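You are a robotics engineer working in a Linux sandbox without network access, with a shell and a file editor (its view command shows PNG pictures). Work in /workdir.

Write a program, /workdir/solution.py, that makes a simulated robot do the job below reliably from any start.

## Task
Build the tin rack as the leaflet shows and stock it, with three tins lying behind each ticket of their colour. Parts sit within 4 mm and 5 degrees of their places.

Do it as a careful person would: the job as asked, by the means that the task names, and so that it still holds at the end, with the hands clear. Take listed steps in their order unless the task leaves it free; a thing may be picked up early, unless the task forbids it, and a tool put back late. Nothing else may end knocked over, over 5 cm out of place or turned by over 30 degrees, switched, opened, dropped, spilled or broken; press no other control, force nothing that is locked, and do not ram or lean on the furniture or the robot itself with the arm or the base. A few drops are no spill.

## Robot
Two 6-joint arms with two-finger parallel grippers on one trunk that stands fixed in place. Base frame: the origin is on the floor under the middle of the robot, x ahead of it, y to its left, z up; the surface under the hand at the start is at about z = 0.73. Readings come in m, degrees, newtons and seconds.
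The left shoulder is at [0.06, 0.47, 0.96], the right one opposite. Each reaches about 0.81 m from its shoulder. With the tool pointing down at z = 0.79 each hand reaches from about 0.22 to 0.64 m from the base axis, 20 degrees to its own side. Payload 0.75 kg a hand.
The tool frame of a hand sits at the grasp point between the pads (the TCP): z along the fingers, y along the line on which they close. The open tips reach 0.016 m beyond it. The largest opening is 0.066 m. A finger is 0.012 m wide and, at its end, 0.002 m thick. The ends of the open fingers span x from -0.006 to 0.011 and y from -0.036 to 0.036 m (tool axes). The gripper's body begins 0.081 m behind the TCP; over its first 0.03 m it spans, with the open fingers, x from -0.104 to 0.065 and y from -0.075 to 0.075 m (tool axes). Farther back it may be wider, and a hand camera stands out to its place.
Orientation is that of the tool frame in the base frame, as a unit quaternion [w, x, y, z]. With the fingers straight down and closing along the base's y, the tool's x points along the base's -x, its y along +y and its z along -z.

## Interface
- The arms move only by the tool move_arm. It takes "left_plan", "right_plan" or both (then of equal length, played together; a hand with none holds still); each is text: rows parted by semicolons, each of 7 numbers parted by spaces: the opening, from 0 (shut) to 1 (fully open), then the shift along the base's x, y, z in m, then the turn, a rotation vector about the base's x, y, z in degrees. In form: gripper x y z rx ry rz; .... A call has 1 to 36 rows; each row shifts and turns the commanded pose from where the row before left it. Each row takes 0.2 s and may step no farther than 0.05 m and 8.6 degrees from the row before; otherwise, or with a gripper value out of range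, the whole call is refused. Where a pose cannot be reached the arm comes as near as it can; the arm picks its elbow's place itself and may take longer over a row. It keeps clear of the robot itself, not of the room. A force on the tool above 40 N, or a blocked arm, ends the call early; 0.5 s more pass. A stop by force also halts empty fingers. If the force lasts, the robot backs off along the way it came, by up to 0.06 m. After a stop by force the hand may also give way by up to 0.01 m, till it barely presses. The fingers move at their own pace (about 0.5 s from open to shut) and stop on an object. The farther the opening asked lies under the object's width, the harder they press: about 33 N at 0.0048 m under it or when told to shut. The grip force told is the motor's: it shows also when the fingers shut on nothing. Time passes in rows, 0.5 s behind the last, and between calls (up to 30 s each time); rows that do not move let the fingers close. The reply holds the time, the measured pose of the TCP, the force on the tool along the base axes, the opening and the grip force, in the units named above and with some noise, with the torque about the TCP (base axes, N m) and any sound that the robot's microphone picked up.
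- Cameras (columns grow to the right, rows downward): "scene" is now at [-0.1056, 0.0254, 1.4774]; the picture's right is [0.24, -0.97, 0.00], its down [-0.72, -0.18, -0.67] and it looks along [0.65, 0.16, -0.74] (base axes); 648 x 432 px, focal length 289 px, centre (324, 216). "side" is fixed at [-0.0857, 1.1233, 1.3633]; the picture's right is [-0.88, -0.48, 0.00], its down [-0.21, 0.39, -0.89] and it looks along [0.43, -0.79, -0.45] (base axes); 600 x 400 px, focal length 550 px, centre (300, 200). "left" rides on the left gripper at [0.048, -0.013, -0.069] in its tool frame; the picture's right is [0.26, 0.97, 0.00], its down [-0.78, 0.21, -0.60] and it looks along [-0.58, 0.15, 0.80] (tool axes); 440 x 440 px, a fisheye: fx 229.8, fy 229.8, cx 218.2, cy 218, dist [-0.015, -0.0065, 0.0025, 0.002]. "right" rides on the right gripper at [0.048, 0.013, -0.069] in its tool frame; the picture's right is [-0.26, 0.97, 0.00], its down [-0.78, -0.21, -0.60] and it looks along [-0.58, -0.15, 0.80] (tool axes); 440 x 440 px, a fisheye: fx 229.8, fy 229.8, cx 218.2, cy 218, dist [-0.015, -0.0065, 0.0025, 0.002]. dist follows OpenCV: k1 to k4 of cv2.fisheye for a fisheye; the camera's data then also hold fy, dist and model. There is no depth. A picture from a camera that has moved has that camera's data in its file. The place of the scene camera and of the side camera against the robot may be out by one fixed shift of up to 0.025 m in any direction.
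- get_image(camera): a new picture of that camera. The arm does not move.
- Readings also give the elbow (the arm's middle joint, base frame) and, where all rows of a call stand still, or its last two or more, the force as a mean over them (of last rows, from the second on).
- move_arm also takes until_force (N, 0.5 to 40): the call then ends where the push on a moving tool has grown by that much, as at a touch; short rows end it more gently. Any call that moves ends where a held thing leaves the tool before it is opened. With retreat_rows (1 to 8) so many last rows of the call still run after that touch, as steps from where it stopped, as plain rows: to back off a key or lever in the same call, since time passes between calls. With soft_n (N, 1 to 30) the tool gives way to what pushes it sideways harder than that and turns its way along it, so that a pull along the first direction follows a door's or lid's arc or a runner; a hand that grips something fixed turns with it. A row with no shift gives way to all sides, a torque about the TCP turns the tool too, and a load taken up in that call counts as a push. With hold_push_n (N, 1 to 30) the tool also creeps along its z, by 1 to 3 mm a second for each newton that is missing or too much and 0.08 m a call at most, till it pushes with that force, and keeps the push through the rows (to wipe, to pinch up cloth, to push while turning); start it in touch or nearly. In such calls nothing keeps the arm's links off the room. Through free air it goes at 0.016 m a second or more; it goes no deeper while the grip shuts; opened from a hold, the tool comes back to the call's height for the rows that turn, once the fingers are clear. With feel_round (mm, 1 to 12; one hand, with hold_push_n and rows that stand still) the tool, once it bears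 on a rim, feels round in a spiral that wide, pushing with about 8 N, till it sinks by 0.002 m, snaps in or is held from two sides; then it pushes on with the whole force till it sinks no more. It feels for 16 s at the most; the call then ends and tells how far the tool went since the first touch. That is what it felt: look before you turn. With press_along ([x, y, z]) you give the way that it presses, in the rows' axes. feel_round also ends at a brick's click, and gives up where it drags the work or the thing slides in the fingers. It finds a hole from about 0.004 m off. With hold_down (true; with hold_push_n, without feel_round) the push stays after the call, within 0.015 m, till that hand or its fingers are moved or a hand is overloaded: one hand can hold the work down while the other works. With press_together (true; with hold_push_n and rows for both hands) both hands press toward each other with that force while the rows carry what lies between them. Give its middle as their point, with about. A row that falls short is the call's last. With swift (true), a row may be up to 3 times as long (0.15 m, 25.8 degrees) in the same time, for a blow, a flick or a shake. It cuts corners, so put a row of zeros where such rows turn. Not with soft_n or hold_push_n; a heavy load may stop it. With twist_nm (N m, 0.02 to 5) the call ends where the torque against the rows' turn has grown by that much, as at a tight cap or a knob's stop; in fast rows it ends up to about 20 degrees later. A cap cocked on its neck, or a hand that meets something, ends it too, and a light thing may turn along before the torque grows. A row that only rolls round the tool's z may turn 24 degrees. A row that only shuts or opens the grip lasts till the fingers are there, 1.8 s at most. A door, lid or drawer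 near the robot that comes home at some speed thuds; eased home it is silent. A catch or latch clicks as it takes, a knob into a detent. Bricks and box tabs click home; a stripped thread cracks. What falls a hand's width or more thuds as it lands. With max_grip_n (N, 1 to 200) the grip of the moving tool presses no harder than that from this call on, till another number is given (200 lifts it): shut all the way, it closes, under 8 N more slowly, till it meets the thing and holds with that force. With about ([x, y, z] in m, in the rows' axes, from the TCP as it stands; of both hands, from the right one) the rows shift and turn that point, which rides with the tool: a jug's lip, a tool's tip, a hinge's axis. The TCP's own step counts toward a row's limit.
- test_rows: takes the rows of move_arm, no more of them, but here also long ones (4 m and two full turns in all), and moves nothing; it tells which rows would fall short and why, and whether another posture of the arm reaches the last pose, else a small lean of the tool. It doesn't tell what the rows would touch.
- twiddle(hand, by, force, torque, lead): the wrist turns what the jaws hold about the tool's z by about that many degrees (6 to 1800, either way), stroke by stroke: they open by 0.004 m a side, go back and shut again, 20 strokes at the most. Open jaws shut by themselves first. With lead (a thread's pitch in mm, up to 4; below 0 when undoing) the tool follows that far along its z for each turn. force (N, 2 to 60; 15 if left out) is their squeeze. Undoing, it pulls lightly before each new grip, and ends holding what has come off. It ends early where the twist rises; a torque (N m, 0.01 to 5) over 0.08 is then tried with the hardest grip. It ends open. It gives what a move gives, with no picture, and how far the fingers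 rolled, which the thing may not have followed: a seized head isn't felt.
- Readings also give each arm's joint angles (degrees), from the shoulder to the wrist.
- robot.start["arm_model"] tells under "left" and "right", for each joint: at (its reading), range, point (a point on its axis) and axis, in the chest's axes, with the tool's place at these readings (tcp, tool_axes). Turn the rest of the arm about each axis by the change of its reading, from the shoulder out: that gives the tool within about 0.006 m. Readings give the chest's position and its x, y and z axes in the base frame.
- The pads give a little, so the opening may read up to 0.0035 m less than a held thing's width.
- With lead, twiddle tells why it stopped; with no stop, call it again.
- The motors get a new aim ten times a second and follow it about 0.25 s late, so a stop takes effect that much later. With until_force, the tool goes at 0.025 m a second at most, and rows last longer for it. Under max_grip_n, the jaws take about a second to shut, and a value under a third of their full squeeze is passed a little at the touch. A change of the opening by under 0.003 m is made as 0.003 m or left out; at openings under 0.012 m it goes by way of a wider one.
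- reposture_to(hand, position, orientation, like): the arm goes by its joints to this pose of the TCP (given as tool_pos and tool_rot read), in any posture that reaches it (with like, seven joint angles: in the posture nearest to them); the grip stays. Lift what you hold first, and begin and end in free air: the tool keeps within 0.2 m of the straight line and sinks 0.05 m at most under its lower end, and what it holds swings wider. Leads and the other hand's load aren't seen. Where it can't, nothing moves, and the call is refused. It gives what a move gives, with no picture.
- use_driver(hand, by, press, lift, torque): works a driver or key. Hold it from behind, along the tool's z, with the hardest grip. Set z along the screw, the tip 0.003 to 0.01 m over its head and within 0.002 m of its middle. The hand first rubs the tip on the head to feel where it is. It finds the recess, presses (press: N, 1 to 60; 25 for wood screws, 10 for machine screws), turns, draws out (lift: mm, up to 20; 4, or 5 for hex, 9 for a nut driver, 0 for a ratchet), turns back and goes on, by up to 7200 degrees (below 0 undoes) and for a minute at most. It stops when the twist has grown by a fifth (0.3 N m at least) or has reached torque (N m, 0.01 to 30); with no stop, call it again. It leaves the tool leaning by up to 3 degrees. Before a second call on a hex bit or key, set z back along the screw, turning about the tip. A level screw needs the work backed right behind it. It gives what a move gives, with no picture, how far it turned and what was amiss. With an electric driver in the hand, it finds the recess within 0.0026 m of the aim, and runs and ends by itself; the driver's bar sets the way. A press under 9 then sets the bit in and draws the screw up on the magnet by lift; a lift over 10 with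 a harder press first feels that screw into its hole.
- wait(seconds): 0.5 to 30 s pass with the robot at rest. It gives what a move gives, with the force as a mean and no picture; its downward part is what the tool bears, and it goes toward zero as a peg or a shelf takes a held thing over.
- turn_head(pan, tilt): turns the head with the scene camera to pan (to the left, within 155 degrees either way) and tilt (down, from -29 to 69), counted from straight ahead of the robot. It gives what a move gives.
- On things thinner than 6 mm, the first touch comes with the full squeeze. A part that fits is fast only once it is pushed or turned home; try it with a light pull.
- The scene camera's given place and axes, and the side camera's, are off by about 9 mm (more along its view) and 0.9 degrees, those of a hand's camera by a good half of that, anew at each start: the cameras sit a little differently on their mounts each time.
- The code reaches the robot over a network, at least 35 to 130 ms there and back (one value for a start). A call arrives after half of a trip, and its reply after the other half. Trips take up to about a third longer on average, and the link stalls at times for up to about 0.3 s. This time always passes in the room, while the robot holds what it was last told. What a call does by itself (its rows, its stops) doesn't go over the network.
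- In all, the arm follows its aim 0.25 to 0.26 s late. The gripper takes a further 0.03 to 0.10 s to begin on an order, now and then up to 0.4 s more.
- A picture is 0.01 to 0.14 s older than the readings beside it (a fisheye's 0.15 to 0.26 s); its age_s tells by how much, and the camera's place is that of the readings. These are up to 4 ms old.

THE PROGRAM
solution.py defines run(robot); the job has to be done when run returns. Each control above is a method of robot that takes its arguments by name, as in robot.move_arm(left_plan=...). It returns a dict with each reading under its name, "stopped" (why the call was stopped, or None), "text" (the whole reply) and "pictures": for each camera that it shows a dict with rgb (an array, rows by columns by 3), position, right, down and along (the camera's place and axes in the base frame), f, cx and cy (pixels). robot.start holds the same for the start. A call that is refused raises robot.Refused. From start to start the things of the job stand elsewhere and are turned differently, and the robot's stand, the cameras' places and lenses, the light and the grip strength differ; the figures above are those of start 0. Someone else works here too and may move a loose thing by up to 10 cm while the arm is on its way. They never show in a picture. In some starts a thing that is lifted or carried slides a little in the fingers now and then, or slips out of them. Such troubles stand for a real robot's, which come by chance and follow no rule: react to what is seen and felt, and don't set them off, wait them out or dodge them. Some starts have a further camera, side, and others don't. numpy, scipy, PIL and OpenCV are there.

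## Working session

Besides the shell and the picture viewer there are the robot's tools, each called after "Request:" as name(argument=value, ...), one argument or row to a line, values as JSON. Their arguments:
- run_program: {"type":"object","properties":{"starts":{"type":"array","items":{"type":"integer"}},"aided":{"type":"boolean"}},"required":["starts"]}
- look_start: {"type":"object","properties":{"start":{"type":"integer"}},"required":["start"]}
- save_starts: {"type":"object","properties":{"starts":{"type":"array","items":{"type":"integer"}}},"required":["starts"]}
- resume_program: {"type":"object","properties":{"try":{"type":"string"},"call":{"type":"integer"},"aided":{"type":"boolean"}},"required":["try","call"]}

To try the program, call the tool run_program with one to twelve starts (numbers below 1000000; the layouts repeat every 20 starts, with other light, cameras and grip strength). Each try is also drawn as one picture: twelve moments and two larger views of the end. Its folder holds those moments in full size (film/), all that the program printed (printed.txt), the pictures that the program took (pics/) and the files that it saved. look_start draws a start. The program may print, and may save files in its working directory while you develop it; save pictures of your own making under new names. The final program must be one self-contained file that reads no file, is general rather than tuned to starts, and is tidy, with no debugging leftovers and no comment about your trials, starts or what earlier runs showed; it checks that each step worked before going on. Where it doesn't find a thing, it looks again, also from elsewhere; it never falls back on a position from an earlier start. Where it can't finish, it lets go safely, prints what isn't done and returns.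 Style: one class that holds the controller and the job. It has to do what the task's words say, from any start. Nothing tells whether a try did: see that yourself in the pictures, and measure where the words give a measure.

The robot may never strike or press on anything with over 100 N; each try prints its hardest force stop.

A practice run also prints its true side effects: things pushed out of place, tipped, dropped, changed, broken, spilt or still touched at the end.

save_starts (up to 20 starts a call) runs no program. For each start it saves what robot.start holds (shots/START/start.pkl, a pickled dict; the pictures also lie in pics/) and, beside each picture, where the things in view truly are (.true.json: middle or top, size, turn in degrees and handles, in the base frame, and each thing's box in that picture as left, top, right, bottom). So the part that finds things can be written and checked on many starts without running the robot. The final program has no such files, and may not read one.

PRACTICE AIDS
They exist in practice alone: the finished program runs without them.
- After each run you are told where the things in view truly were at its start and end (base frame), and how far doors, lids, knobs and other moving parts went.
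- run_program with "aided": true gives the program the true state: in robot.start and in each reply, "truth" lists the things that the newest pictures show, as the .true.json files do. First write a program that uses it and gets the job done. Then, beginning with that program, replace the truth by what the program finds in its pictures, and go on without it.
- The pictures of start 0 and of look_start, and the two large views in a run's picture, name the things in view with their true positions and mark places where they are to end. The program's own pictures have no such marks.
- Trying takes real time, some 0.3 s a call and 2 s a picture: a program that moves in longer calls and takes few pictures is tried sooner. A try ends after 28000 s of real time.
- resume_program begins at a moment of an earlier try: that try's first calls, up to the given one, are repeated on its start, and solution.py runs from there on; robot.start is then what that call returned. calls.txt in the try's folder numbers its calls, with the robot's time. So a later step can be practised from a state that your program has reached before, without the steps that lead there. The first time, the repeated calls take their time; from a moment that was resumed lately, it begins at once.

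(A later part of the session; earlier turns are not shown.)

```bash
cd /workdir; cat src/10_geometry.py src/20_shapes.py
```

```text
"""Builds the tin rack and stocks it, with two arms and their cameras."""
from itertools import product
from types import SimpleNamespace

import cv2
import numpy as np
from scipy.optimize import linear_sum_assignment
from scipy.spatial import ConvexHull
from scipy.spatial.distance import cdist
from scipy.spatial.transform import Rotation

MM = 1e-3
DEG = np.pi / 180
HANDS = ("left", "right")
OTHER = {"left": "right", "right": "left"}


# ---------------------------------------------------------------- rigid motions

def shift(x=0.0, y=0.0, z=0.0):
    """A translation; the arguments may be arrays."""
    x, y, z = np.broadcast_arrays(x, y, z)
    T = np.broadcast_to(np.eye(4), x.shape + (4, 4)).copy()
    T[..., 0, 3], T[..., 1, 3], T[..., 2, 3] = x, y, z
    return T


def turn(axis, angle):
    """A rotation about the axis 0, 1 or 2; the angle may be an array."""
    angle = np.asarray(angle, float)
    i, j = (axis + 1) % 3, (axis + 2) % 3
    T = np.broadcast_to(np.eye(4), angle.shape + (4, 4)).copy()
    T[..., i, i] = T[..., j, j] = np.cos(angle)
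    T[..., j, i] = np.sin(angle)
    T[..., i, j] = -np.sin(angle)
    return T


def inv(T):
    out = T.copy()
    out[..., :3, :3] = np.swapaxes(T[..., :3, :3], -1, -2)
    out[..., :3, 3] = -(out[..., :3, :3] @ T[..., :3, 3:])[..., 0]
    return out


def apply(T, points):
    return np.asarray(points) @ np.swapaxes(T[..., :3, :3], -1, -2) + (
        T[:3, 3] if T.ndim == 2 else T[..., None, :3, 3])


def to_pose(step):
    """The pose made of a shift and a rotation vector."""
    T = shift(*step[:3])
    T[:3, :3] = Rotation.from_rotvec(step[3:]).as_matrix()
    return T


def to_step(T):
    return np.r_[T[:3, 3], Rotation.from_matrix(T[:3, :3]).as_rotvec()]


def difference(A, B):
    """Shift and rotation vector, in the outer axes, that take pose A to pose B."""
    return np.r_[B[:3, 3] - A[:3, 3], Rotation.from_matrix(B[:3, :3] @ A[:3, :3].T).as_rotvec()]


def blend(A, B, share):
    step = difference(A, B) * share
    T = to_pose(step) @ A
    T[:3, 3] = A[:3, 3] + step[:3]
    return T


def adjoint(T):
    """Takes a small shift and turn from the frame T to the outer frame."""
    A = np.kron(np.eye(2), T[:3, :3])
    A[:3, 3:] = np.cross(T[:3, 3], T[:3, :3].T).T
    return A


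def unit(v):
    v = np.asarray(v, float)
    return v / (np.linalg.norm(v, axis=-1, keepdims=True) + 1e-12)


# ---------------------------------------------------------------- the arms

UPPER_ARM = (0.06, 0.3)
FOREARM = 0.3
WRIST_TO_TCP = 0.1997
JOINT_AXES = (2, 1, 1, 2, 1, 2)
JOINT_LOW = np.array([-170, -100, 24, -165, 10, -170]) * DEG
JOINT_HIGH = np.array([170, 69, 172, 165, 122, 170]) * DEG
REAL_JOINTS = [0, 1, 3, 4, 5, 6]
FULL_GAP = 0.066
PAD = np.array([3, 0, 10]) * MM

# How far a joint trails its command: by friction on a short and on a long way, and by
# weight for each metre of lever.
SHORT_PLAY = np.array([0.30, 0.66, 0.33, 0.08, 0.04, 0.22]) * DEG
LONG_PLAY = np.array([0.37, 0.72, 0.48, 0.38, 0.17, 0.52]) * DEG
SAG = np.array([0, 2.6, 1.8, 5.0, 2.0, 0]) * DEG


def links(shoulder, q):
    """The frames after each of the six joints; the last one is the tool's."""
    q = np.asarray(q)
    steps = (shift(*shoulder), np.eye(4), shift(UPPER_ARM[0], 0, UPPER_ARM[1]),
             shift(z=FOREARM), np.eye(4), shift(z=WRIST_TO_TCP))
    frames, T = [], np.eye(4)
    for j, axis in enumerate(JOINT_AXES):
        T = T @ steps[j] @ turn(axis, q[..., j])
        frames.append(T)
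    return frames


def forward(shoulder, q):
    return links(shoulder, q)[-1]


def jacobian(shoulder, q):
    """Shift and turn of the tool, in the base axes, for a turn of each joint."""
    frames = links(shoulder, q)
    axes = np.array([T[:3, axis] for T, axis in zip(frames, JOINT_AXES)])
    levers = frames[-1][:3, 3] - np.array([T[:3, 3] for T in frames])
    return np.vstack([np.cross(axes, levers).T, axes.T])


def inverse(shoulder, T):
    """Joint angles with the elbow up and the wrist bent down, and the wrist's distance."""
    d = T[..., :3, 3] - WRIST_TO_TCP * T[..., :3, 2] - shoulder
    reach = np.linalg.norm(d, axis=-1)
    a, b, offset = np.hypot(*UPPER_ARM), FOREARM, np.arctan2(*UPPER_ARM)
    bend = np.arccos(np.clip((reach ** 2 - a * a - b * b) / (2 * a * b), -1, 1))
    q1 = np.arctan2(d[..., 1], d[..., 0])
    q2 = (np.arctan2(np.hypot(d[..., 0], d[..., 1]), d[..., 2]) - offset
          - np.arctan2(b * np.sin(bend), a + b * np.cos(bend)))
    q3 = offset + bend
    W = inv(turn(2, q1) @ turn(1, q2 + q3)) @ T
    q4 = np.arctan2(W[..., 1, 2], W[..., 0, 2])
    q5 = np.arccos(np.clip(W[..., 2, 2], -1, 1))
    q6 = np.arctan2(W[..., 2, 1], -W[..., 2, 0])
    return np.stack([q1, q2, q3, q4, q5, q6], -1), reach


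def sag(shoulder, q):
    """What a command must add to the joint angles to make up for the arm's weight."""
    J = jacobian(shoulder, q)
    to_middle = -0.11 * forward(shoulder, q)[:3, 2]
    return SAG * (J[2] + np.cross(J[3:].T, to_middle)[:, 2])


def hand_pose(position, yaw=0.0, pitch=0.0, roll=0.0):
    """A tool pose with the fingers down, then leant back, leant sideways and turned (degrees)."""
    return (shift(*position) @ turn(2, yaw * DEG) @ turn(0, roll * DEG)
            @ turn(1, (180 - pitch) * DEG))


# ---------------------------------------------------------------- shapes
# Sizes are in mm. A part's x runs along it, its z up, and the fingers close along its y.

PLANES = 14
TABLE = 0.73
TRAY_FLOOR = 4
BASE_TOP = 16
POCKET_DEPTH = 10
TAB_DEPTH = 10
TICKET_DEPTH = 18
LANES = {"red": 81, "green": 0, "blue": -81}
SLOTS = (121.5, 40.5, -40.5, -121.5)
TIN_RADIUS = 26.6


def edge(a, b, face1, face2, dark=0, smooth=0, group=-1):
    """An edge from a to b; the faces are vectors across its two sides.

    dark is 1 where face 1 is the darker one and -1 where face 2 is. A smooth edge
    shows only as an outline. Edges of one group share their error in a picture.
    """
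    return np.r_[np.r_[a, b, face1, face2] * MM, dark, smooth, group]


def extruded(outline, half):
    return [(x, y, z) for x, z in outline for y in (-half, half)]


def cuboid(xs, ys, zs):
    return [(x, y, z) for x in xs for y in ys for z in zs]


def prism_edges(outline, half):
    """The edges of an outline in x and z that is drawn out along y."""
    outline = np.array(outline, float)
    after = np.roll(outline, -1, 0)
    sense = np.sign(np.sum(outline[:, 0] * after[:, 1] - outline[:, 1] * after[:, 0]))
    edges = []
    for z, a, b in zip(np.roll(outline, 1, 0), outline, after):
        dx, dz = unit(b - a) * 8 * sense
        for y in (-half, half):
            edges.append(edge((a[0], y, a[1]), (b[0], y, b[1]), (-dz, 0, dx), (0, -2 * y, 0)))
        edges.append(edge((a[0], -half, a[1]), (a[0], half, a[1]),
                          np.insert(b - a, 1, 0), np.insert(z - a, 1, 0)))
    return edges


def marking(corners, dark=0):
    """The edges of a rectangle that is painted on a face or sunk into it."""
    c = np.array(corners, float)
    edges = []
    for i in range(4):
        across = c[i - 1] - c[i]
        edges.append(edge(c[i], c[(i + 1) % 4], unit(across) * min(8, np.linalg.norm(across)),
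                          -8 * unit(across), dark))
    return edges


def rectangle(x0, x1, y0, y1, z):
    return [(x0, y0, z), (x1, y0, z), (x1, y1, z), (x0, y1, z)]


def patch(xs, ys, zs, colour, count=8):
    """Points on a grid that have one colour."""
    axes = [np.unique(np.linspace(v[0], v[-1], count)) for v in (xs, ys, zs)]
    return [(p, colour) for p in cuboid(*axes)]


def make_shape(edges, solids, colours=(), spacing=12, **facts):
    """Edges to see, convex solids that hide and collide, and points on their skin."""
    planes, skin = [], []
    for corners in solids:
        hull = ConvexHull(np.array(corners, float))
        faces = np.unique(hull.equations.round(6), axis=0) * [1, 1, 1, MM]
        planes.append(np.resize(faces, (PLANES, 4)))
        for a, b, c in hull.points[hull.simplices]:
            n = int(max(np.linalg.norm(v) for v in (a - b, b - c, c - a)) / spacing) + 1
            i, j = np.triu_indices(n + 1)
            skin.append(a + np.outer(i / n, b - a) + np.outer(1 - j / n, c - a))
    skin = np.vstack([np.vstack(solids)] + skin)
    first = np.unique(np.round(skin / spacing), axis=0, return_index=True)[1]
    skin = skin[np.union1d(first, np.arange(sum(map(len, solids))))]
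    edges = np.array(edges).reshape(-1, 15)
    edges[:, 14] = np.where(edges[:, 14] < 0, np.arange(len(edges)), edges[:, 14])
    return SimpleNamespace(
        edges=edges, planes=np.array(planes), skin=skin * MM,
        bounds=np.array([(np.min(s, 0), np.max(s, 0)) for s in solids], float) * MM,
        spots=np.array([p for p, _ in colours], float).reshape(-1, 3) * MM,
        colours=[c for _, c in colours], **facts)


def make_part(edges, solids, colours, pads, spacing=12, **facts):
    """A shape that is carried; pads lists where the fingers may hold it, as (x, z, cost).

    The hand may lean along it by the pitches, and sideways by the rolls, each with its cost.
    It comes free of its tray after a lift, and first meets the rack at the height of entry.
    """
    usual = dict(pitches=range(-90, 91, 15), rolls={roll: abs(roll) / 2.5 for roll in range(-20, 21, 5)},
                 turnover=np.eye(4), opening=22, lift=25, entry=10)
    return make_shape(edges, solids, colours, spacing, pads=pads, **{**usual, **facts})


def ramp_top(x):
    return 16.8 + (x + 95.5) * 0.1803


def divider_top(x):
    return np.interp(x, (-106.7, -94.7, 76.5), (40.1, 52.1, 85.7))


def base_shape():
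    outline = [(-123.7, 0), (120, 0), (120, BASE_TOP), (-123.7, BASE_TOP)]
    edges = prism_edges(outline, 135)
    edges.append(edge((-112.4, -135, BASE_TOP), (-112.4, 135, BASE_TOP), (8, 0, 0), (-8, 0, 0), 1))
    for y in LANES.values():
        edges += marking(rectangle(-108, 108, y - 25.5, y + 25.5, BASE_TOP))
    for y in SLOTS:
        for x in (-65, 45):
            edges += marking(rectangle(x - 20.5, x + 20.5, y - 3.3, y + 3.3, BASE_TOP), 1)
    colours = (patch((-100, 110), (-125, 125), (BASE_TOP,), "brown")
               + patch((-118,), (-125, 125), (BASE_TOP,), "white", 24)
               + patch((-140,), (-125, 125), (0,), "wood", 12)
               + patch((-100, 110), (-146,), (0,), "wood") + patch((-100, 110), (146,), (0,), "wood"))
    return make_shape(edges, [extruded(outline, 135)], colours, 40)


def tray_shape(x, y):
    edges = []
    for z, inset in ((9, 0), (0, 2)):
        corners = np.array(rectangle(inset - x, x - inset, inset - y, y - inset, z), float)
        for i in range(4):
            a, b = corners[i], corners[(i + 1) % 4]
            along, inward = 16 * unit(b - a), 8 * unit(corners[i - 1] - a)
            edges.append(edge(a + along, b - along, inward, (0, 0, 9 - 2 * z), 1, 1))
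    colours = patch((8 - x, x - 8), (8 - y, y - 8), (TRAY_FLOOR,), "teal", 16)
    for side in (-1, 1):
        colours += patch((-x, x), (side * (y + 12),), (0,), "wood", 12)
    colours += patch((-x - 12,), (-y, y), (0,), "wood", 12)
    return make_shape(edges, [cuboid((2 - x, x - 2), (2 - y, y - 2), (0, TRAY_FLOOR))], colours, 60)


def leaflet_shape():
    half, top = 210, (110, 275)
    sheet = [(0, -half, 0), (0, half, 0), (top[0], half, top[1]), (top[0], -half, top[1])]
    colours = [((top[0] * s, y, top[1] * s), "white")
               for s in (0.04, 0.1, 0.3, 0.5) for y in np.linspace(12 - half, half - 12, 16)]
    colours += patch((-15,), (-half, half), (0,), "wood", 24)
    for side in (-1, 1):
        colours += patch((0, 40), (side * (half + 20),), (0,), "wood", 6)
    return make_shape(marking(sheet, -1), [extruded([(0, 0), top, (top[0] + 60, 0)], half)], colours, 80)


def ramp_shape():
    wedge = [(-95.5, ramp_top(-95.5)), (107.5, ramp_top(107.5)), (107.5, 2.7)]
    lip = [(-107.5, 2.7), (-107.5, 58), (-95.5, 58)]
    edges = prism_edges(lip + wedge, 25) + marking(rectangle(-102.9, -100.1, -20.5, 20.5, 54), 1)
    solids = [extruded(wedge + [(-95.5, 2.7)], 25), extruded(lip + [(-95.5, 2.7)], 25)]
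    colours = [((x, y, ramp_top(x)), "wood") for x in np.linspace(-80, 100, 8) for y in (-17, 17)]
    pads = [(x, ramp_top(x) - depth, cost) for x in np.arange(-26.5, 66, 13) for depth, cost in ((15, 0), (8, 0.3))]
    return make_part(edges, solids, colours, pads, width=50, opening=62, middle=(12.5, 0, 20), weight=2.2,
                     rolls={0: 0, -5: 0.8, 5: 0.8, -10: 3, 10: 3})


def divider_shape():
    front = [(-106.7, 0), (-106.7, 40.1), (-94.7, 52.1), (76.5, 85.7), (92.8, 85.7), (95.75, 80.7)]
    floor = [(95.75, 67.7), (102.45, 67.7)]
    back = [(102.45, 80.7), (105.4, 85.7), (116.3, 85.7), (116.3, 0)]
    tabs = [[(x + 20, 0), (x + 20, 1 - TAB_DEPTH), (x - 20, 1 - TAB_DEPTH), (x - 20, 0)] for x in (45, -65)]
    pieces = [front + [(95.75, 0)], floor + [(90, 0), (108, 0)], back + [(102.45, 0)]] + tabs
    colours = [((x, 0, divider_top(x)), "wood") for x in np.linspace(-90, 85, 10)]
    pads = [(x, divider_top(x) - depth, cost) for x in range(-85, 76, 20) for depth, cost in ((22, 0), (11, 0.25))]
    return make_part(prism_edges(front + floor + back + tabs[0] + tabs[1], 3), [extruded(p, 3) for p in pieces],
                     colours, pads, width=6, middle=(15, 0, 35), weight=0.6)


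def header_shape():
    outline, half = [(133.5, 0), (133.5, 56.5), (-133.5, 56.5), (-133.5, 0)], 3.33
    for x in SLOTS[::-1]:
        outline += [(x - 5.5, 0), (x - half, 6), (x - half, 17.5), (x + half, 17.5), (x + half, 6), (x + 5.5, 0)]
    label = [(-100, -3.2, 35.8), (100, -3.2, 35.8), (100, -3.2, 53), (-100, -3.2, 53)]
    solids = [cuboid((-133.5, 133.5), (-3, 3), (17.5, 56.5))]
    solids += [cuboid(xs, (-3, 3), (0, 30))
               for xs in ((-133.5, -127), (-116, -46), (-35, 35), (46, 116), (127, 133.5))]
    pads = [(x, 56.5 - depth, cost) for x in range(-100, 101, 20) for depth, cost in ((18, 0), (9, 0.25))]
    return make_part(prism_edges(outline, 3) + marking(label, 1), solids, patch((-120, 120), (-3.2,), (26,), "wood", 10),
                     pads, width=6, middle=(0, 0, 29), weight=0.5, entry=36)


def ticket_shape():
    outline = [(-20, 36), (-20, 5), (-17, 0), (17, 0), (20, 5), (20, 36)]
    colours = sum((patch((-14, 14), (y,), (15, 21), "label", 3) for y in (-1.1, 1.1)), [])
    pads = [(x, z, cost + abs(x) / 60) for x in (-13, 0, 13) for z, cost in ((30, 0), (33, 0.5))]
    return make_part(prism_edges(outline, 1), [extruded(outline, 1)], colours, pads, 8, width=2, opening=18,
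                     middle=(0, 0, 18), weight=0.03, entry=TICKET_DEPTH + 4, pitches=range(-90, 91, 10))


def tin_shape():
    angles = np.arange(24) * 15 * DEG
    ring = np.c_[0 * angles, np.cos(angles), np.sin(angles)] * TIN_RADIUS
    x = np.array([1.0, 0, 0])
    edges = []
    for z, a, b in zip(np.roll(ring, 1, 0), ring, np.roll(ring, -1, 0)):
        edges.append(edge(a - 30 * x, a + 30 * x, b - a, z - a, smooth=1, group=len(edges)))
        for k, end in enumerate((-x, x)):
            edges.append(edge(a + 34.8 * end, b + 34.8 * end, -8 * end, -0.3 * a, group=1 + 3 * k))
            edges.append(edge(a + 24 * end, b + 24 * end, -8 * end, 3 * end, 1, group=2 + 3 * k))
            edges.append(edge(a + 27 * end, b + 27 * end, 3.5 * end, -3 * end, 1, group=3 + 3 * k))
    colours = [(a + s * x, "label") for a in ring[::2] for s in (-21, -12, 0, 12, 21)]
    return make_part(edges, [np.vstack([ring[::2] - 34.8 * x, ring[::2] + 34.8 * x])], colours,
                     [(0, -2, 0), (-15, -2, 0.1), (15, -2, 0.1)], width=53, opening=66, middle=(0, 0, 0), weight=1.7,
                     pitches=range(-45, 46, 15), rolls={roll: (roll / 50) ** 2 for roll in range(-40, 41, 10)},
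                     turnover=turn(0, np.pi), entry=45)


def finger_shape(side):
    corners = [(x, side * y, z) for z, xs, thick in ((16, (-3, 9), 2.5), (-45, (-24, 30), 30), (-81, (-19, 24), 30))
               for x in xs for y in (0, thick)]
    return make_shape([], [corners], spacing=7)


def palm_shape():
    return make_shape([], [cuboid((-20, 25), (-75, 75), (-97, -76)), cuboid((-104, -55), (-25, 25), (-130, -90)),
                           cuboid((-55, 28), (-30, 30), (-135, -97)), cuboid((-28, 28), (-30, 30), (-225, -135))],
                      spacing=16)


SHAPES = {
    "base": base_shape(), "leaflet": leaflet_shape(),
    "parts tray": tray_shape(175, 140.5), "tins tray": tray_shape(170, 138),
    "ramp": ramp_shape(), "divider": divider_shape(), "header": header_shape(),
    "ticket": ticket_shape(), "tin": tin_shape(),
}
FINGERS = {side: finger_shape(side) for side in (-1, 1)}
PALM = palm_shape()
LENS = make_shape([], [cuboid((-12, 12), (-12, 12), (-14, 9)), cuboid((-30, 5), (-10, 10), (-40, -14))], spacing=10)
LENS_PLACE = np.array([48, 0, -69]) * MM
HAND_BALLS = ((3, 3, 10, 8), (3, 5, -5, 13), (3, 8, -25, 20), (3, 10, -50, 28), (2, 0, -87, 26), (2, 50, -87, 26),
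              (48, 13, -72, 17), (32, 0, -97, 22), (-80, 0, -110, 32), (-35, 0, -116, 28), (0, 0, -150, 38),
              (0, 0, -200, 38))
FOREARM_LINK = make_shape([], [cuboid((-27, 27), (-32, 32), (-25, 300))], spacing=40)
UPPER_LINK = make_shape([], [cuboid((-25, 45), (-45, 45), (-30, 325))], spacing=60)
ROOM = make_shape([], [cuboid((-300, 190), (-900, 900), (0, 840)), cuboid((0, 1500), (-1500, 1500), (0, 730))],
                  spacing=5000)


def at(x, y, z, yaw=0):
    return shift(x * MM, y * MM, z * MM) @ turn(2, yaw * DEG)


# What each tray holds, and where.
KIT = {
    "parts tray": [("ramp", at(78 * i - 138, 22.5, TRAY_FLOOR, -90)) for i in range(3)]
    + [("ticket", at(78 * i - 138, -117.5, TRAY_FLOOR)) for i in range(3)]
    + [("divider", at(36 * i + 79.3, 5.8, TRAY_FLOOR + TAB_DEPTH, -90)) for i in range(3)],
    "tins tray": [("tin", at(84 * i - 130, 90 * j, TRAY_FLOOR + 27, -90)) for i in range(3) for j in (1, 0, -1)]
    + [("header", at(106.7, 0, TRAY_FLOOR, -90)), ("divider", at(154.7, 5.1, TRAY_FLOOR + TAB_DEPTH, -90))],
}
```

```bash
cd /workdir; cat src/30_vision.py src/40_estimate.py
```

```text
# ---------------------------------------------------------------- pictures

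DIRECTIONS = 12


def make_view(picture, camera):
    image = cv2.GaussianBlur(picture["rgb"].astype(np.float32), (0, 0), 0.6)
    centre, dist = np.array([picture["cx"], picture["cy"]]), picture.get("dist")
    rows, columns = np.mgrid[:image.shape[0], :image.shape[1]]
    usable = np.zeros(image.shape[:2], bool)
    usable[4:-4, 4:-4] = True
    if dist is not None:
        usable &= np.hypot(columns - centre[0], rows - centre[1]) < picture["f"]
    return SimpleNamespace(camera=camera, image=image, usable=usable, focal=picture["f"],
                           centre=centre, dist=dist, maps={})


def camera_pose(picture):
    T = shift(*picture["position"])
    T[:3, :3] = Rotation.from_matrix(np.c_[picture["right"], picture["down"], picture["along"]]).as_matrix()
    return T


def project(view, points):
    """The pixels of points in the camera's frame."""
    if view.dist is None:
        return points[..., :2] / np.maximum(points[..., 2:], 1e-3) * view.focal + view.centre
    radius = np.hypot(points[..., 0], points[..., 1]) + 1e-12
    angle = np.arctan2(radius, points[..., 2])
    scale = view.focal * angle * np.polyval([*view.dist[::-1], 1], angle ** 2) / radius
    return points[..., :2] * scale[..., None] + view.centre


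def pixel_index(view, pixels):
    height, width = view.usable.shape
    index = np.rint(pixels).astype(int)
    return np.clip(index[..., 1], 0, height - 1), np.clip(index[..., 0], 0, width - 1)


def hidden(eye, points, planes, growth):
    """Which points lie behind one of the convex solids, each grown by its amount."""
    if not len(points):
        return np.zeros(0, bool)
    at_eye = planes[..., :3] @ eye + planes[..., 3] - growth[:, None]
    at_point = (points @ planes[..., :3].reshape(-1, 3).T).reshape(len(points), *at_eye.shape)
    at_point += planes[..., 3] - growth[:, None]
    i, j = np.nonzero(~((at_point > 0) & (at_eye > 0)).any(2))
    a, b = at_eye[j], at_point[i, j]
    crossing = a / np.where(a == b, 1e-12, a - b)
    through = np.where(a > 0, crossing, 0).max(1) < np.where(b > 0, crossing, 1).min(1)
    return np.bincount(i[through], minlength=len(points)) > 0


def edge_samples(view, shape, T, step):
    """Points along the edges that would show of a shape at pose T in the camera's frame."""
    E = shape.edges
    a, middle, b = (project(view, apply(T, E[:, :3] + s * (E[:, 3:6] - E[:, :3]))) for s in (0, 0.5, 1))
    length = np.linalg.norm(a - middle, axis=1) + np.linalg.norm(b - middle, axis=1)
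    count = np.minimum(length / step + np.arange(len(E)) * 0.618 % 1, 200 / step).astype(int)
    which = np.repeat(np.arange(len(E)), count)
    share = (np.arange(len(which)) - np.repeat(np.cumsum(count) - count, count) + 1) / (count[which] + 1)
    E = E[which]
    along = E[:, 3:6] - E[:, :3]
    points = E[:, :3] + along * share[:, None]
    pixels = project(view, apply(T, points))
    tangent = unit(project(view, apply(T, points + 0.01 * along)) - pixels)
    normals = np.c_[-tangent[:, 1], tangent[:, 0]]
    w1, w2 = (np.sum((project(view, apply(T, points + E[:, k:k + 3])) - pixels) * normals, 1) for k in (6, 9))
    keep = np.where(w1 * w2 > 0, np.maximum(abs(w1), abs(w2)) > 1.5,
                    (np.minimum(abs(w1), abs(w2)) > 2.2) & (E[:, 13] == 0))
    keep &= view.usable[pixel_index(view, pixels)]
    return points[keep], normals[keep], (-E[:, 12] * np.sign(w1))[keep], E[keep, 14].astype(int)


def find_edges(view, pixels, normals, polarity, reach, spread):
    """How far along its normal each sample's edge lies in the picture, and how clear it is."""
    offsets = np.arange(-reach - 1, reach + 1.01, 0.5)
    tangents = np.c_[normals[:, 1], -normals[:, 0]]
    strips = []
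    for side in (-1.3, 0, 1.3):
        grid = ((pixels + side * tangents)[:, None] + normals[:, None] * offsets[:, None]).astype(np.float32)
        strips.append(cv2.remap(view.image, grid[..., 0], grid[..., 1], cv2.INTER_CUBIC,
                                borderMode=cv2.BORDER_REPLICATE))
    profile = sum(strips) / 3
    level = profile.mean((1, 2))[:, None] + 30
    slope = profile[:, 2:] - profile[:, :-2]
    size = np.linalg.norm(slope, axis=2) / level
    sideways = np.linalg.norm(strips[2] - strips[0], axis=2)[:, 1:-1] / 2.6 / level
    allowed = (slope.sum(2) * polarity[:, None] >= 0) & (sideways < 0.45 * size) & (size > 0.03)
    inner = size[:, 1:-1]
    peak = (inner >= size[:, :-2]) & (inner > size[:, 2:]) & allowed[:, 1:-1]
    clear = peak * inner / (inner + 0.08)
    best = (clear * np.exp(-0.5 * (offsets[2:-2] / spread) ** 2)).argmax(1)
    rows = np.arange(len(best))
    before, top, after = (size[rows, best + k] for k in range(3))
    fraction = np.clip(0.5 * (before - after) / np.minimum(before - 2 * top + after, -1e-9), -0.5, 0.5)
    return offsets[best + 2] + 0.5 * fraction, clear[rows, best]


def edge_maps(view, blur):
    """For each direction, how near an edge of that direction is to each pixel."""
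    if not view.maps:
        light = np.log(cv2.GaussianBlur(view.image, (0, 0), 0.7) + 25)
        gx, gy = (cv2.Sobel(light, cv2.CV_32F, *order, scale=1 / 8) for order in ((1, 0), (0, 1)))
        xx, yy, xy = (gx * gx).sum(2), (gy * gy).sum(2), (gx * gy).sum(2)
        strength = (xx + yy) / (xx + yy + 0.05 ** 2) * view.usable
        doubled = np.arctan2(2 * xy, xx - yy)
        view.maps[0] = [(strength * np.exp(4 * (np.cos(doubled - 2 * np.pi * k / DIRECTIONS) - 1))).astype(np.float32)
                        for k in range(DIRECTIONS)]
    if blur not in view.maps:
        kernel = np.ones((2 * int(0.7 * blur) + 1,) * 2, np.uint8)
        soft = [cv2.GaussianBlur(cv2.dilate(m, kernel), (0, 0), 0.6 * blur) for m in view.maps[0]]
        view.maps[blur] = np.array(soft)
    return view.maps[blur]


def direction_index(normals):
    return np.rint(np.arctan2(normals[:, 1], normals[:, 0]) / np.pi * DIRECTIONS).astype(int) % DIRECTIONS


def colour_maps(image, wood):
    """How well each pixel fits each colour, given the colour of the table's wood."""
    balanced = image * (np.array([0.70, 0.54, 0.33]) / wood) ** 0.6 / np.max(wood) ** 0.4 * 0.87
    hue, saturation, value = cv2.split(cv2.cvtColor(balanced.astype(np.float32), cv2.COLOR_RGB2HSV))

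    def tinted(middle, width):
        away = (hue - middle + 180) % 360 - 180
        return np.exp(-(away / width) ** 4) * np.clip(4 * saturation - 0.6, 0, 1) * np.clip(12 * value - 0.8, 0, 1)

    maps = {"red": tinted(358, 17), "green": tinted(105, 38), "teal": tinted(172, 22), "blue": tinted(222, 26)}
    light = np.clip((value - 0.48) / 0.14, 0, 1)
    maps["brown"] = tinted(22, 14) * (1 - light * np.clip((hue - 25) / 6, 0, 1))
    maps["wood"] = tinted(37, 16) * light * (1 - maps["brown"])
    maps["white"] = np.clip((0.36 - saturation) / 0.15, 0, 1) * light
    maps["label"] = np.maximum.reduce([maps[colour] for colour in LANES])
    return maps


# ---------------------------------------------------------------- collisions

NEAR = 0.03


def solids(things):
    """The convex solids of (name, shape, pose) triples, with their bounding boxes."""
    middles = np.vstack([apply(T, shape.bounds.mean(1)) for _, shape, T in things])
    halves = np.vstack([np.ptp(shape.bounds, axis=1) / 2 @ abs(T[:3, :3]).T for _, shape, T in things])
    return SimpleNamespace(
        planes=np.vstack([shape.planes @ inv(T) for _, shape, T in things]),
        names=np.array([name for name, shape, _ in things for _ in shape.planes]),
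        low=middles - halves - NEAR, high=middles + halves + NEAR)


def skin(things):
    return np.vstack([apply(T, shape.skin) for _, shape, T in things])


def clearance(points, obstacles):
    """The least distance from each cloud of points to the solids, up to NEAR; below zero inside them."""
    flat = points.reshape(-1, 3)
    x, y, z = np.ascontiguousarray(flat.T)
    gaps = np.full(len(flat), NEAR)
    near = ((obstacles.low < (x.max(), y.max(), z.max())) & (obstacles.high > (x.min(), y.min(), z.min()))).all(1)
    for planes, low, high in zip(obstacles.planes[near], obstacles.low[near], obstacles.high[near]):
        i = np.flatnonzero((z < high[2]) & (x > low[0]) & (x < high[0]) & (y > low[1]) & (y < high[1]))
        gaps[i] = np.minimum(gaps[i], (planes[:, :3] @ flat[i].T + planes[:, 3:]).max(0))
    return gaps.reshape(points.shape[:-1]).min(-1)


# ---------------------------------------------------------------- grasps

def make_grasps(shape):
    """The ways to hold a part: tool poses in its frame, their costs, and which two fit on it together."""
    poses, costs = [], []
    for x, z, cost in shape.pads:
        lever = x - shape.middle[0]
        for yaw, pitch in ((yaw, pitch) for yaw in (0, 180) for pitch in shape.pitches):
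            poses.append(hand_pose((x * MM, 0, z * MM), yaw, pitch) @ shift(*-PAD))
            costs.append(cost + (lever * shape.weight / 90) ** 2 + (lever / 110) ** 2 + 0.4 * (pitch / 60) ** 2)
    body = skin([("", PALM, np.eye(4)), ("", LENS, shift(*LENS_PLACE))])
    free = clearance(apply(np.array(poses), body), solids([("", shape, np.eye(4))])) > 8 * MM
    poses, costs = np.array(poses)[free], np.array(costs)[free]
    balls = np.array([(x, side * (y + shape.width / 2 * (z > -60)), z, r)
                      for x, y, z, r in HAND_BALLS for side in (-1, 1)]) * MM
    first, second = (apply(T @ poses, balls[:, :3]).reshape(-1, 3) for T in (np.eye(4), shape.turnover))
    reach = np.tile(balls[:, 3], len(poses)) + 2 * MM
    apart = [(cdist(centres, second) > balls[:, 3:] + reach).reshape(len(balls), len(poses), -1).all((0, 2))
             for centres in first.reshape(len(poses), -1, 3)]
    return SimpleNamespace(poses=poses, costs=costs, apart=np.array(apart))


def rolled(grasps, angle):
    """The grasps with the hand leant sideways about the pads, by degrees."""
    pads = shift(*np.moveaxis(apply(grasps, PAD[None])[..., 0, :], -1, 0))
    return pads @ turn(0, np.asarray(angle) * DEG) @ inv(pads) @ grasps


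def raised(T, height):
    return shift(z=height) @ T


def approach(tool):
    """Where the hand waits before it takes hold, and where it goes after letting go."""
    return raised(tool, 0.03) @ shift(z=-0.025)


# ---------------------------------------------------------------- the controller and the job

def spread(shifts, turns):
    """Six standard deviations, from mm and degrees."""
    return np.r_[np.broadcast_to(shifts, 3) * MM, np.broadcast_to(turns, 3) * DEG]


ARM_ERROR = np.array([1.0, 1.5, 1.5, 2.2, 2.2, 2.5]) * DEG
ARM_DRIFT = spread(0.9, 0.25)
SLIDE = spread((1.5, 0.1, 1.5), (0.1, 1.5, 0.1))
GOOD_MATCH = 0.35
HANDOVER = 1.2
BACK_OFF = 0.05
RELEASE = 9


def seats(kind):
    """The places of a kind of part on the base, from left to right."""
    floor = BASE_TOP - POCKET_DEPTH
    return {"ramp": [at(0, y, floor) for y in LANES.values()],
            "divider": [at(0, y, BASE_TOP) for y in SLOTS],
            "header": [at(99.1, 0, BASE_TOP + 50.2, -90)],
            "ticket": [at(-101.5, y, floor + 54 - TICKET_DEPTH, -90) for y in LANES.values()]}[kind]


def tin_seat(colour, row):
    x = -95.5 + TIN_RADIUS * (1 + 1.968 * row)
    return at(x, LANES[colour], BASE_TOP - POCKET_DEPTH + ramp_top(x) + 1.016 * TIN_RADIUS, -90)


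class RackBuilder:
    """Keeps one Kalman filter over the arms' errors and all things' poses, and does the job by it."""

    def __init__(self, robot):
        self.robot = robot
        self.reply = robot.start
        self.random = np.random.default_rng(0)
        self.covariance = np.zeros((0, 0))
        self.frames, self.arms, self.things = {}, {}, {}
        self.seated, self.views = {}, {}
        self.grasps = {kind: make_grasps(shape) for kind, shape in SHAPES.items() if hasattr(shape, "pads")}
        self.head = camera_pose(robot.start["pictures"]["scene"])
        self.add_frame("scene camera", "head", np.eye(4), spread(14, 0.7))
        for hand in HANDS:
            self.add_arm(hand)

    # ------------------------------------------------------------ the estimate

    def add_states(self, deviations):
        size = len(self.covariance)
        self.covariance = np.pad(self.covariance, (0, 6))
        self.covariance[size:, size:] = np.diag(deviations ** 2)
        return slice(size, size + 6)

    def add_frame(self, name, parent, local, deviations):
        self.frames[name] = SimpleNamespace(parent=parent, local=local, index=self.add_states(deviations))

    def add_thing(self, name, kind, parent, local, deviations):
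        self.add_frame(name, parent, local, deviations)
        self.things[name] = SimpleNamespace(kind=kind, shape=SHAPES[kind], votes=dict.fromkeys(LANES, 0.0),
                                            doubtful=False)

    def add_arm(self, hand):
        start = self.robot.start
        model = start["arm_model"][hand]
        shoulder = np.array(model["point"][1]) + start["chest position"]
        angles = inverse(shoulder, self.read_pose(hand))[0]
        signs = np.sign(np.sum(jacobian(shoulder, angles)[3:].T * np.array(model["axis"])[REAL_JOINTS], 1))
        mount = inv(self.read_pose(hand)) @ camera_pose(start["pictures"][hand])
        self.arms[hand] = SimpleNamespace(
            shoulder=shoulder, signs=signs, mount=mount, angles=angles, command=angles.copy(), trim=np.zeros(6),
            error=np.zeros(6), index=self.add_states(ARM_ERROR), opening=FULL_GAP, gap=FULL_GAP, held=None)
        self.add_frame(hand, hand + " arm", np.eye(4), ARM_DRIFT)
        self.add_frame(hand + " camera", hand, mount, spread(3.5, 0.35))

    def pose(self, name):
        if name is None:
            return np.eye(4)
        if name == "head":
            return self.head
        if name.endswith(" arm"):
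            hand = name.split()[0]
            return forward(self.arms[hand].shoulder, self.joints(hand))
        return self.pose(self.frames[name].parent) @ self.frames[name].local

    def joints(self, hand):
        return self.arms[hand].angles + self.arms[hand].error

    def sensitivity(self, name):
        """How a frame moves, about the base's origin, with each state of the filter."""
        if name in self.frames:
            J = self.sensitivity(self.frames[name].parent)
            J[:, self.frames[name].index] = adjoint(self.pose(name))
            return J
        J = np.zeros((6, len(self.covariance)))
        if name and name.endswith(" arm"):
            hand = name.split()[0]
            arm = self.arms[hand]
            J[:, arm.index] = adjoint(shift(*self.pose(name)[:3, 3])) @ jacobian(arm.shoulder, self.joints(hand))
        return J

    def uncertainty(self, name, against):
        """The standard deviations of one frame against another, in its own axes."""
        J = adjoint(inv(self.pose(name))) @ (self.sensitivity(name) - self.sensitivity(against))
        return np.sqrt(np.diag(J @ self.covariance @ J.T))

    def remember(self):
        return ({name: frame.local for name, frame in self.frames.items()},
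                {hand: arm.error for hand, arm in self.arms.items()})

    def correct(self, memory, change):
        """Sets the estimate to a remembered one, changed by a vector of the filter's states."""
        steps = change.reshape(-1, 6)
        moves = shift(*steps[:, :3].T)
        moves[:, :3, :3] = Rotation.from_rotvec(steps[:, 3:]).as_matrix()
        for name, frame in self.frames.items():
            frame.local = memory[0][name] @ moves[frame.index.start // 6]
        for hand, arm in self.arms.items():
            arm.error = memory[1][hand] + change[arm.index]

    def loosen(self, name, deviations, pivot=(0, 0, 0)):
        """Admits that a frame may have shifted, and turned about a point of its own."""
        A, index = adjoint(shift(*pivot)), self.frames[name].index
        self.covariance[index, index] += A @ np.diag(deviations ** 2) @ A.T

    def fade(self, name, share):
        index = self.frames[name].index
        self.covariance[index] *= share
        self.covariance[:, index] *= share

    def hang(self, name, parent, symmetry=np.eye(4)):
        """Makes a thing ride on another frame from now on, where it is and as surely as it is known."""
        frame, T, F = self.frames[name], self.pose(name) @ symmetry, np.eye(len(self.covariance))
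        F[frame.index] = adjoint(inv(T)) @ (self.sensitivity(name) - self.sensitivity(parent))
        self.covariance = F @ self.covariance @ F.T
        frame.parent, frame.local = parent, inv(self.pose(parent)) @ T

    def assume(self, name, local, deviations, axes=range(6), pivot=(0, 0, 0)):
        """Puts a thing at a pose on its parent along some of its six axes, whatever was known of them."""
        frame, chosen = self.frames[name], np.isin(range(6), axes)
        about = shift(*pivot)
        step = to_step(inv(local @ about) @ frame.local @ about)
        frame.local = local @ about @ to_pose(step * ~chosen) @ inv(about)
        F = np.eye(len(self.covariance))
        F[frame.index, frame.index] = adjoint(about) @ np.diag(~chosen) @ adjoint(inv(about))
        self.covariance = F @ self.covariance @ F.T
        self.loosen(name, deviations * chosen, pivot)

    def read_pose(self, hand):
        T = shift(*self.reply[hand + "_tool_pos"])
        T[:3, :3] = Rotation.from_quat(np.roll(self.reply[hand + "_tool_rot"], -1)).as_matrix()
        return T

    def refine_angles(self, hand, tool, precision):
        """Sharpens the coarse joint readings by a reading of the tool's pose."""
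        arm = self.arms[hand]
        J = jacobian(arm.shoulder, arm.angles) / precision[:, None]
        miss = difference(forward(arm.shoulder, arm.angles), tool) / precision
        arm.angles = arm.angles + np.linalg.solve(J.T @ J + np.eye(6) / (0.05 * DEG) ** 2, J.T @ miss)

    def take_reply(self, reply):
        """Reads the arms; what is known of a hand's own drift fades as it moves."""
        self.reply = reply
        for hand, arm in self.arms.items():
            before = arm.angles
            arm.angles = np.array(reply[hand + "_joint angles"])[REAL_JOINTS] * DEG * arm.signs
            arm.gap = reply[hand + "_finger_gap"]
            self.refine_angles(hand, self.read_pose(hand), spread(0.1, 0.07))
            way = np.linalg.norm(arm.angles - before)
            if way > 0.3 * DEG:
                share = 0.97 * np.exp(-way / (90 * DEG))
                self.frames[hand].local = to_pose(share * to_step(self.frames[hand].local))
                self.fade(hand, share)
                self.loosen(hand, ARM_DRIFT * np.sqrt(1 - share ** 2))

    def hand_pieces(self, hand, tool, gap):
        """The two fingers, the palm and the lens of a hand, as (name, shape, pose)."""
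        lens = shift(*self.arms[hand].mount[:3, 3])
        pieces = [("finger", FINGERS[side], tool @ shift(y=side * gap / 2)) for side in (-1, 1)]
        return pieces + [("palm", PALM, tool), (hand + " lens", LENS, tool @ lens)]

    def arm_pieces(self, hand, joints=None, gap=None):
        arm = self.arms[hand]
        frames = links(arm.shoulder, self.joints(hand) if joints is None else joints)
        tool = frames[5] @ self.frames[hand].local
        return self.hand_pieces(hand, tool, arm.gap if gap is None else gap) + [
            ("arm", FOREARM_LINK, frames[2]), ("arm", UPPER_LINK, frames[1])]

    def thing_pieces(self, without=()):
        return [(name, thing.shape, self.pose(name)) for name, thing in self.things.items() if name not in without]

    def colour(self, name):
        votes = self.things[name].votes
        return max(votes, key=votes.get)
```

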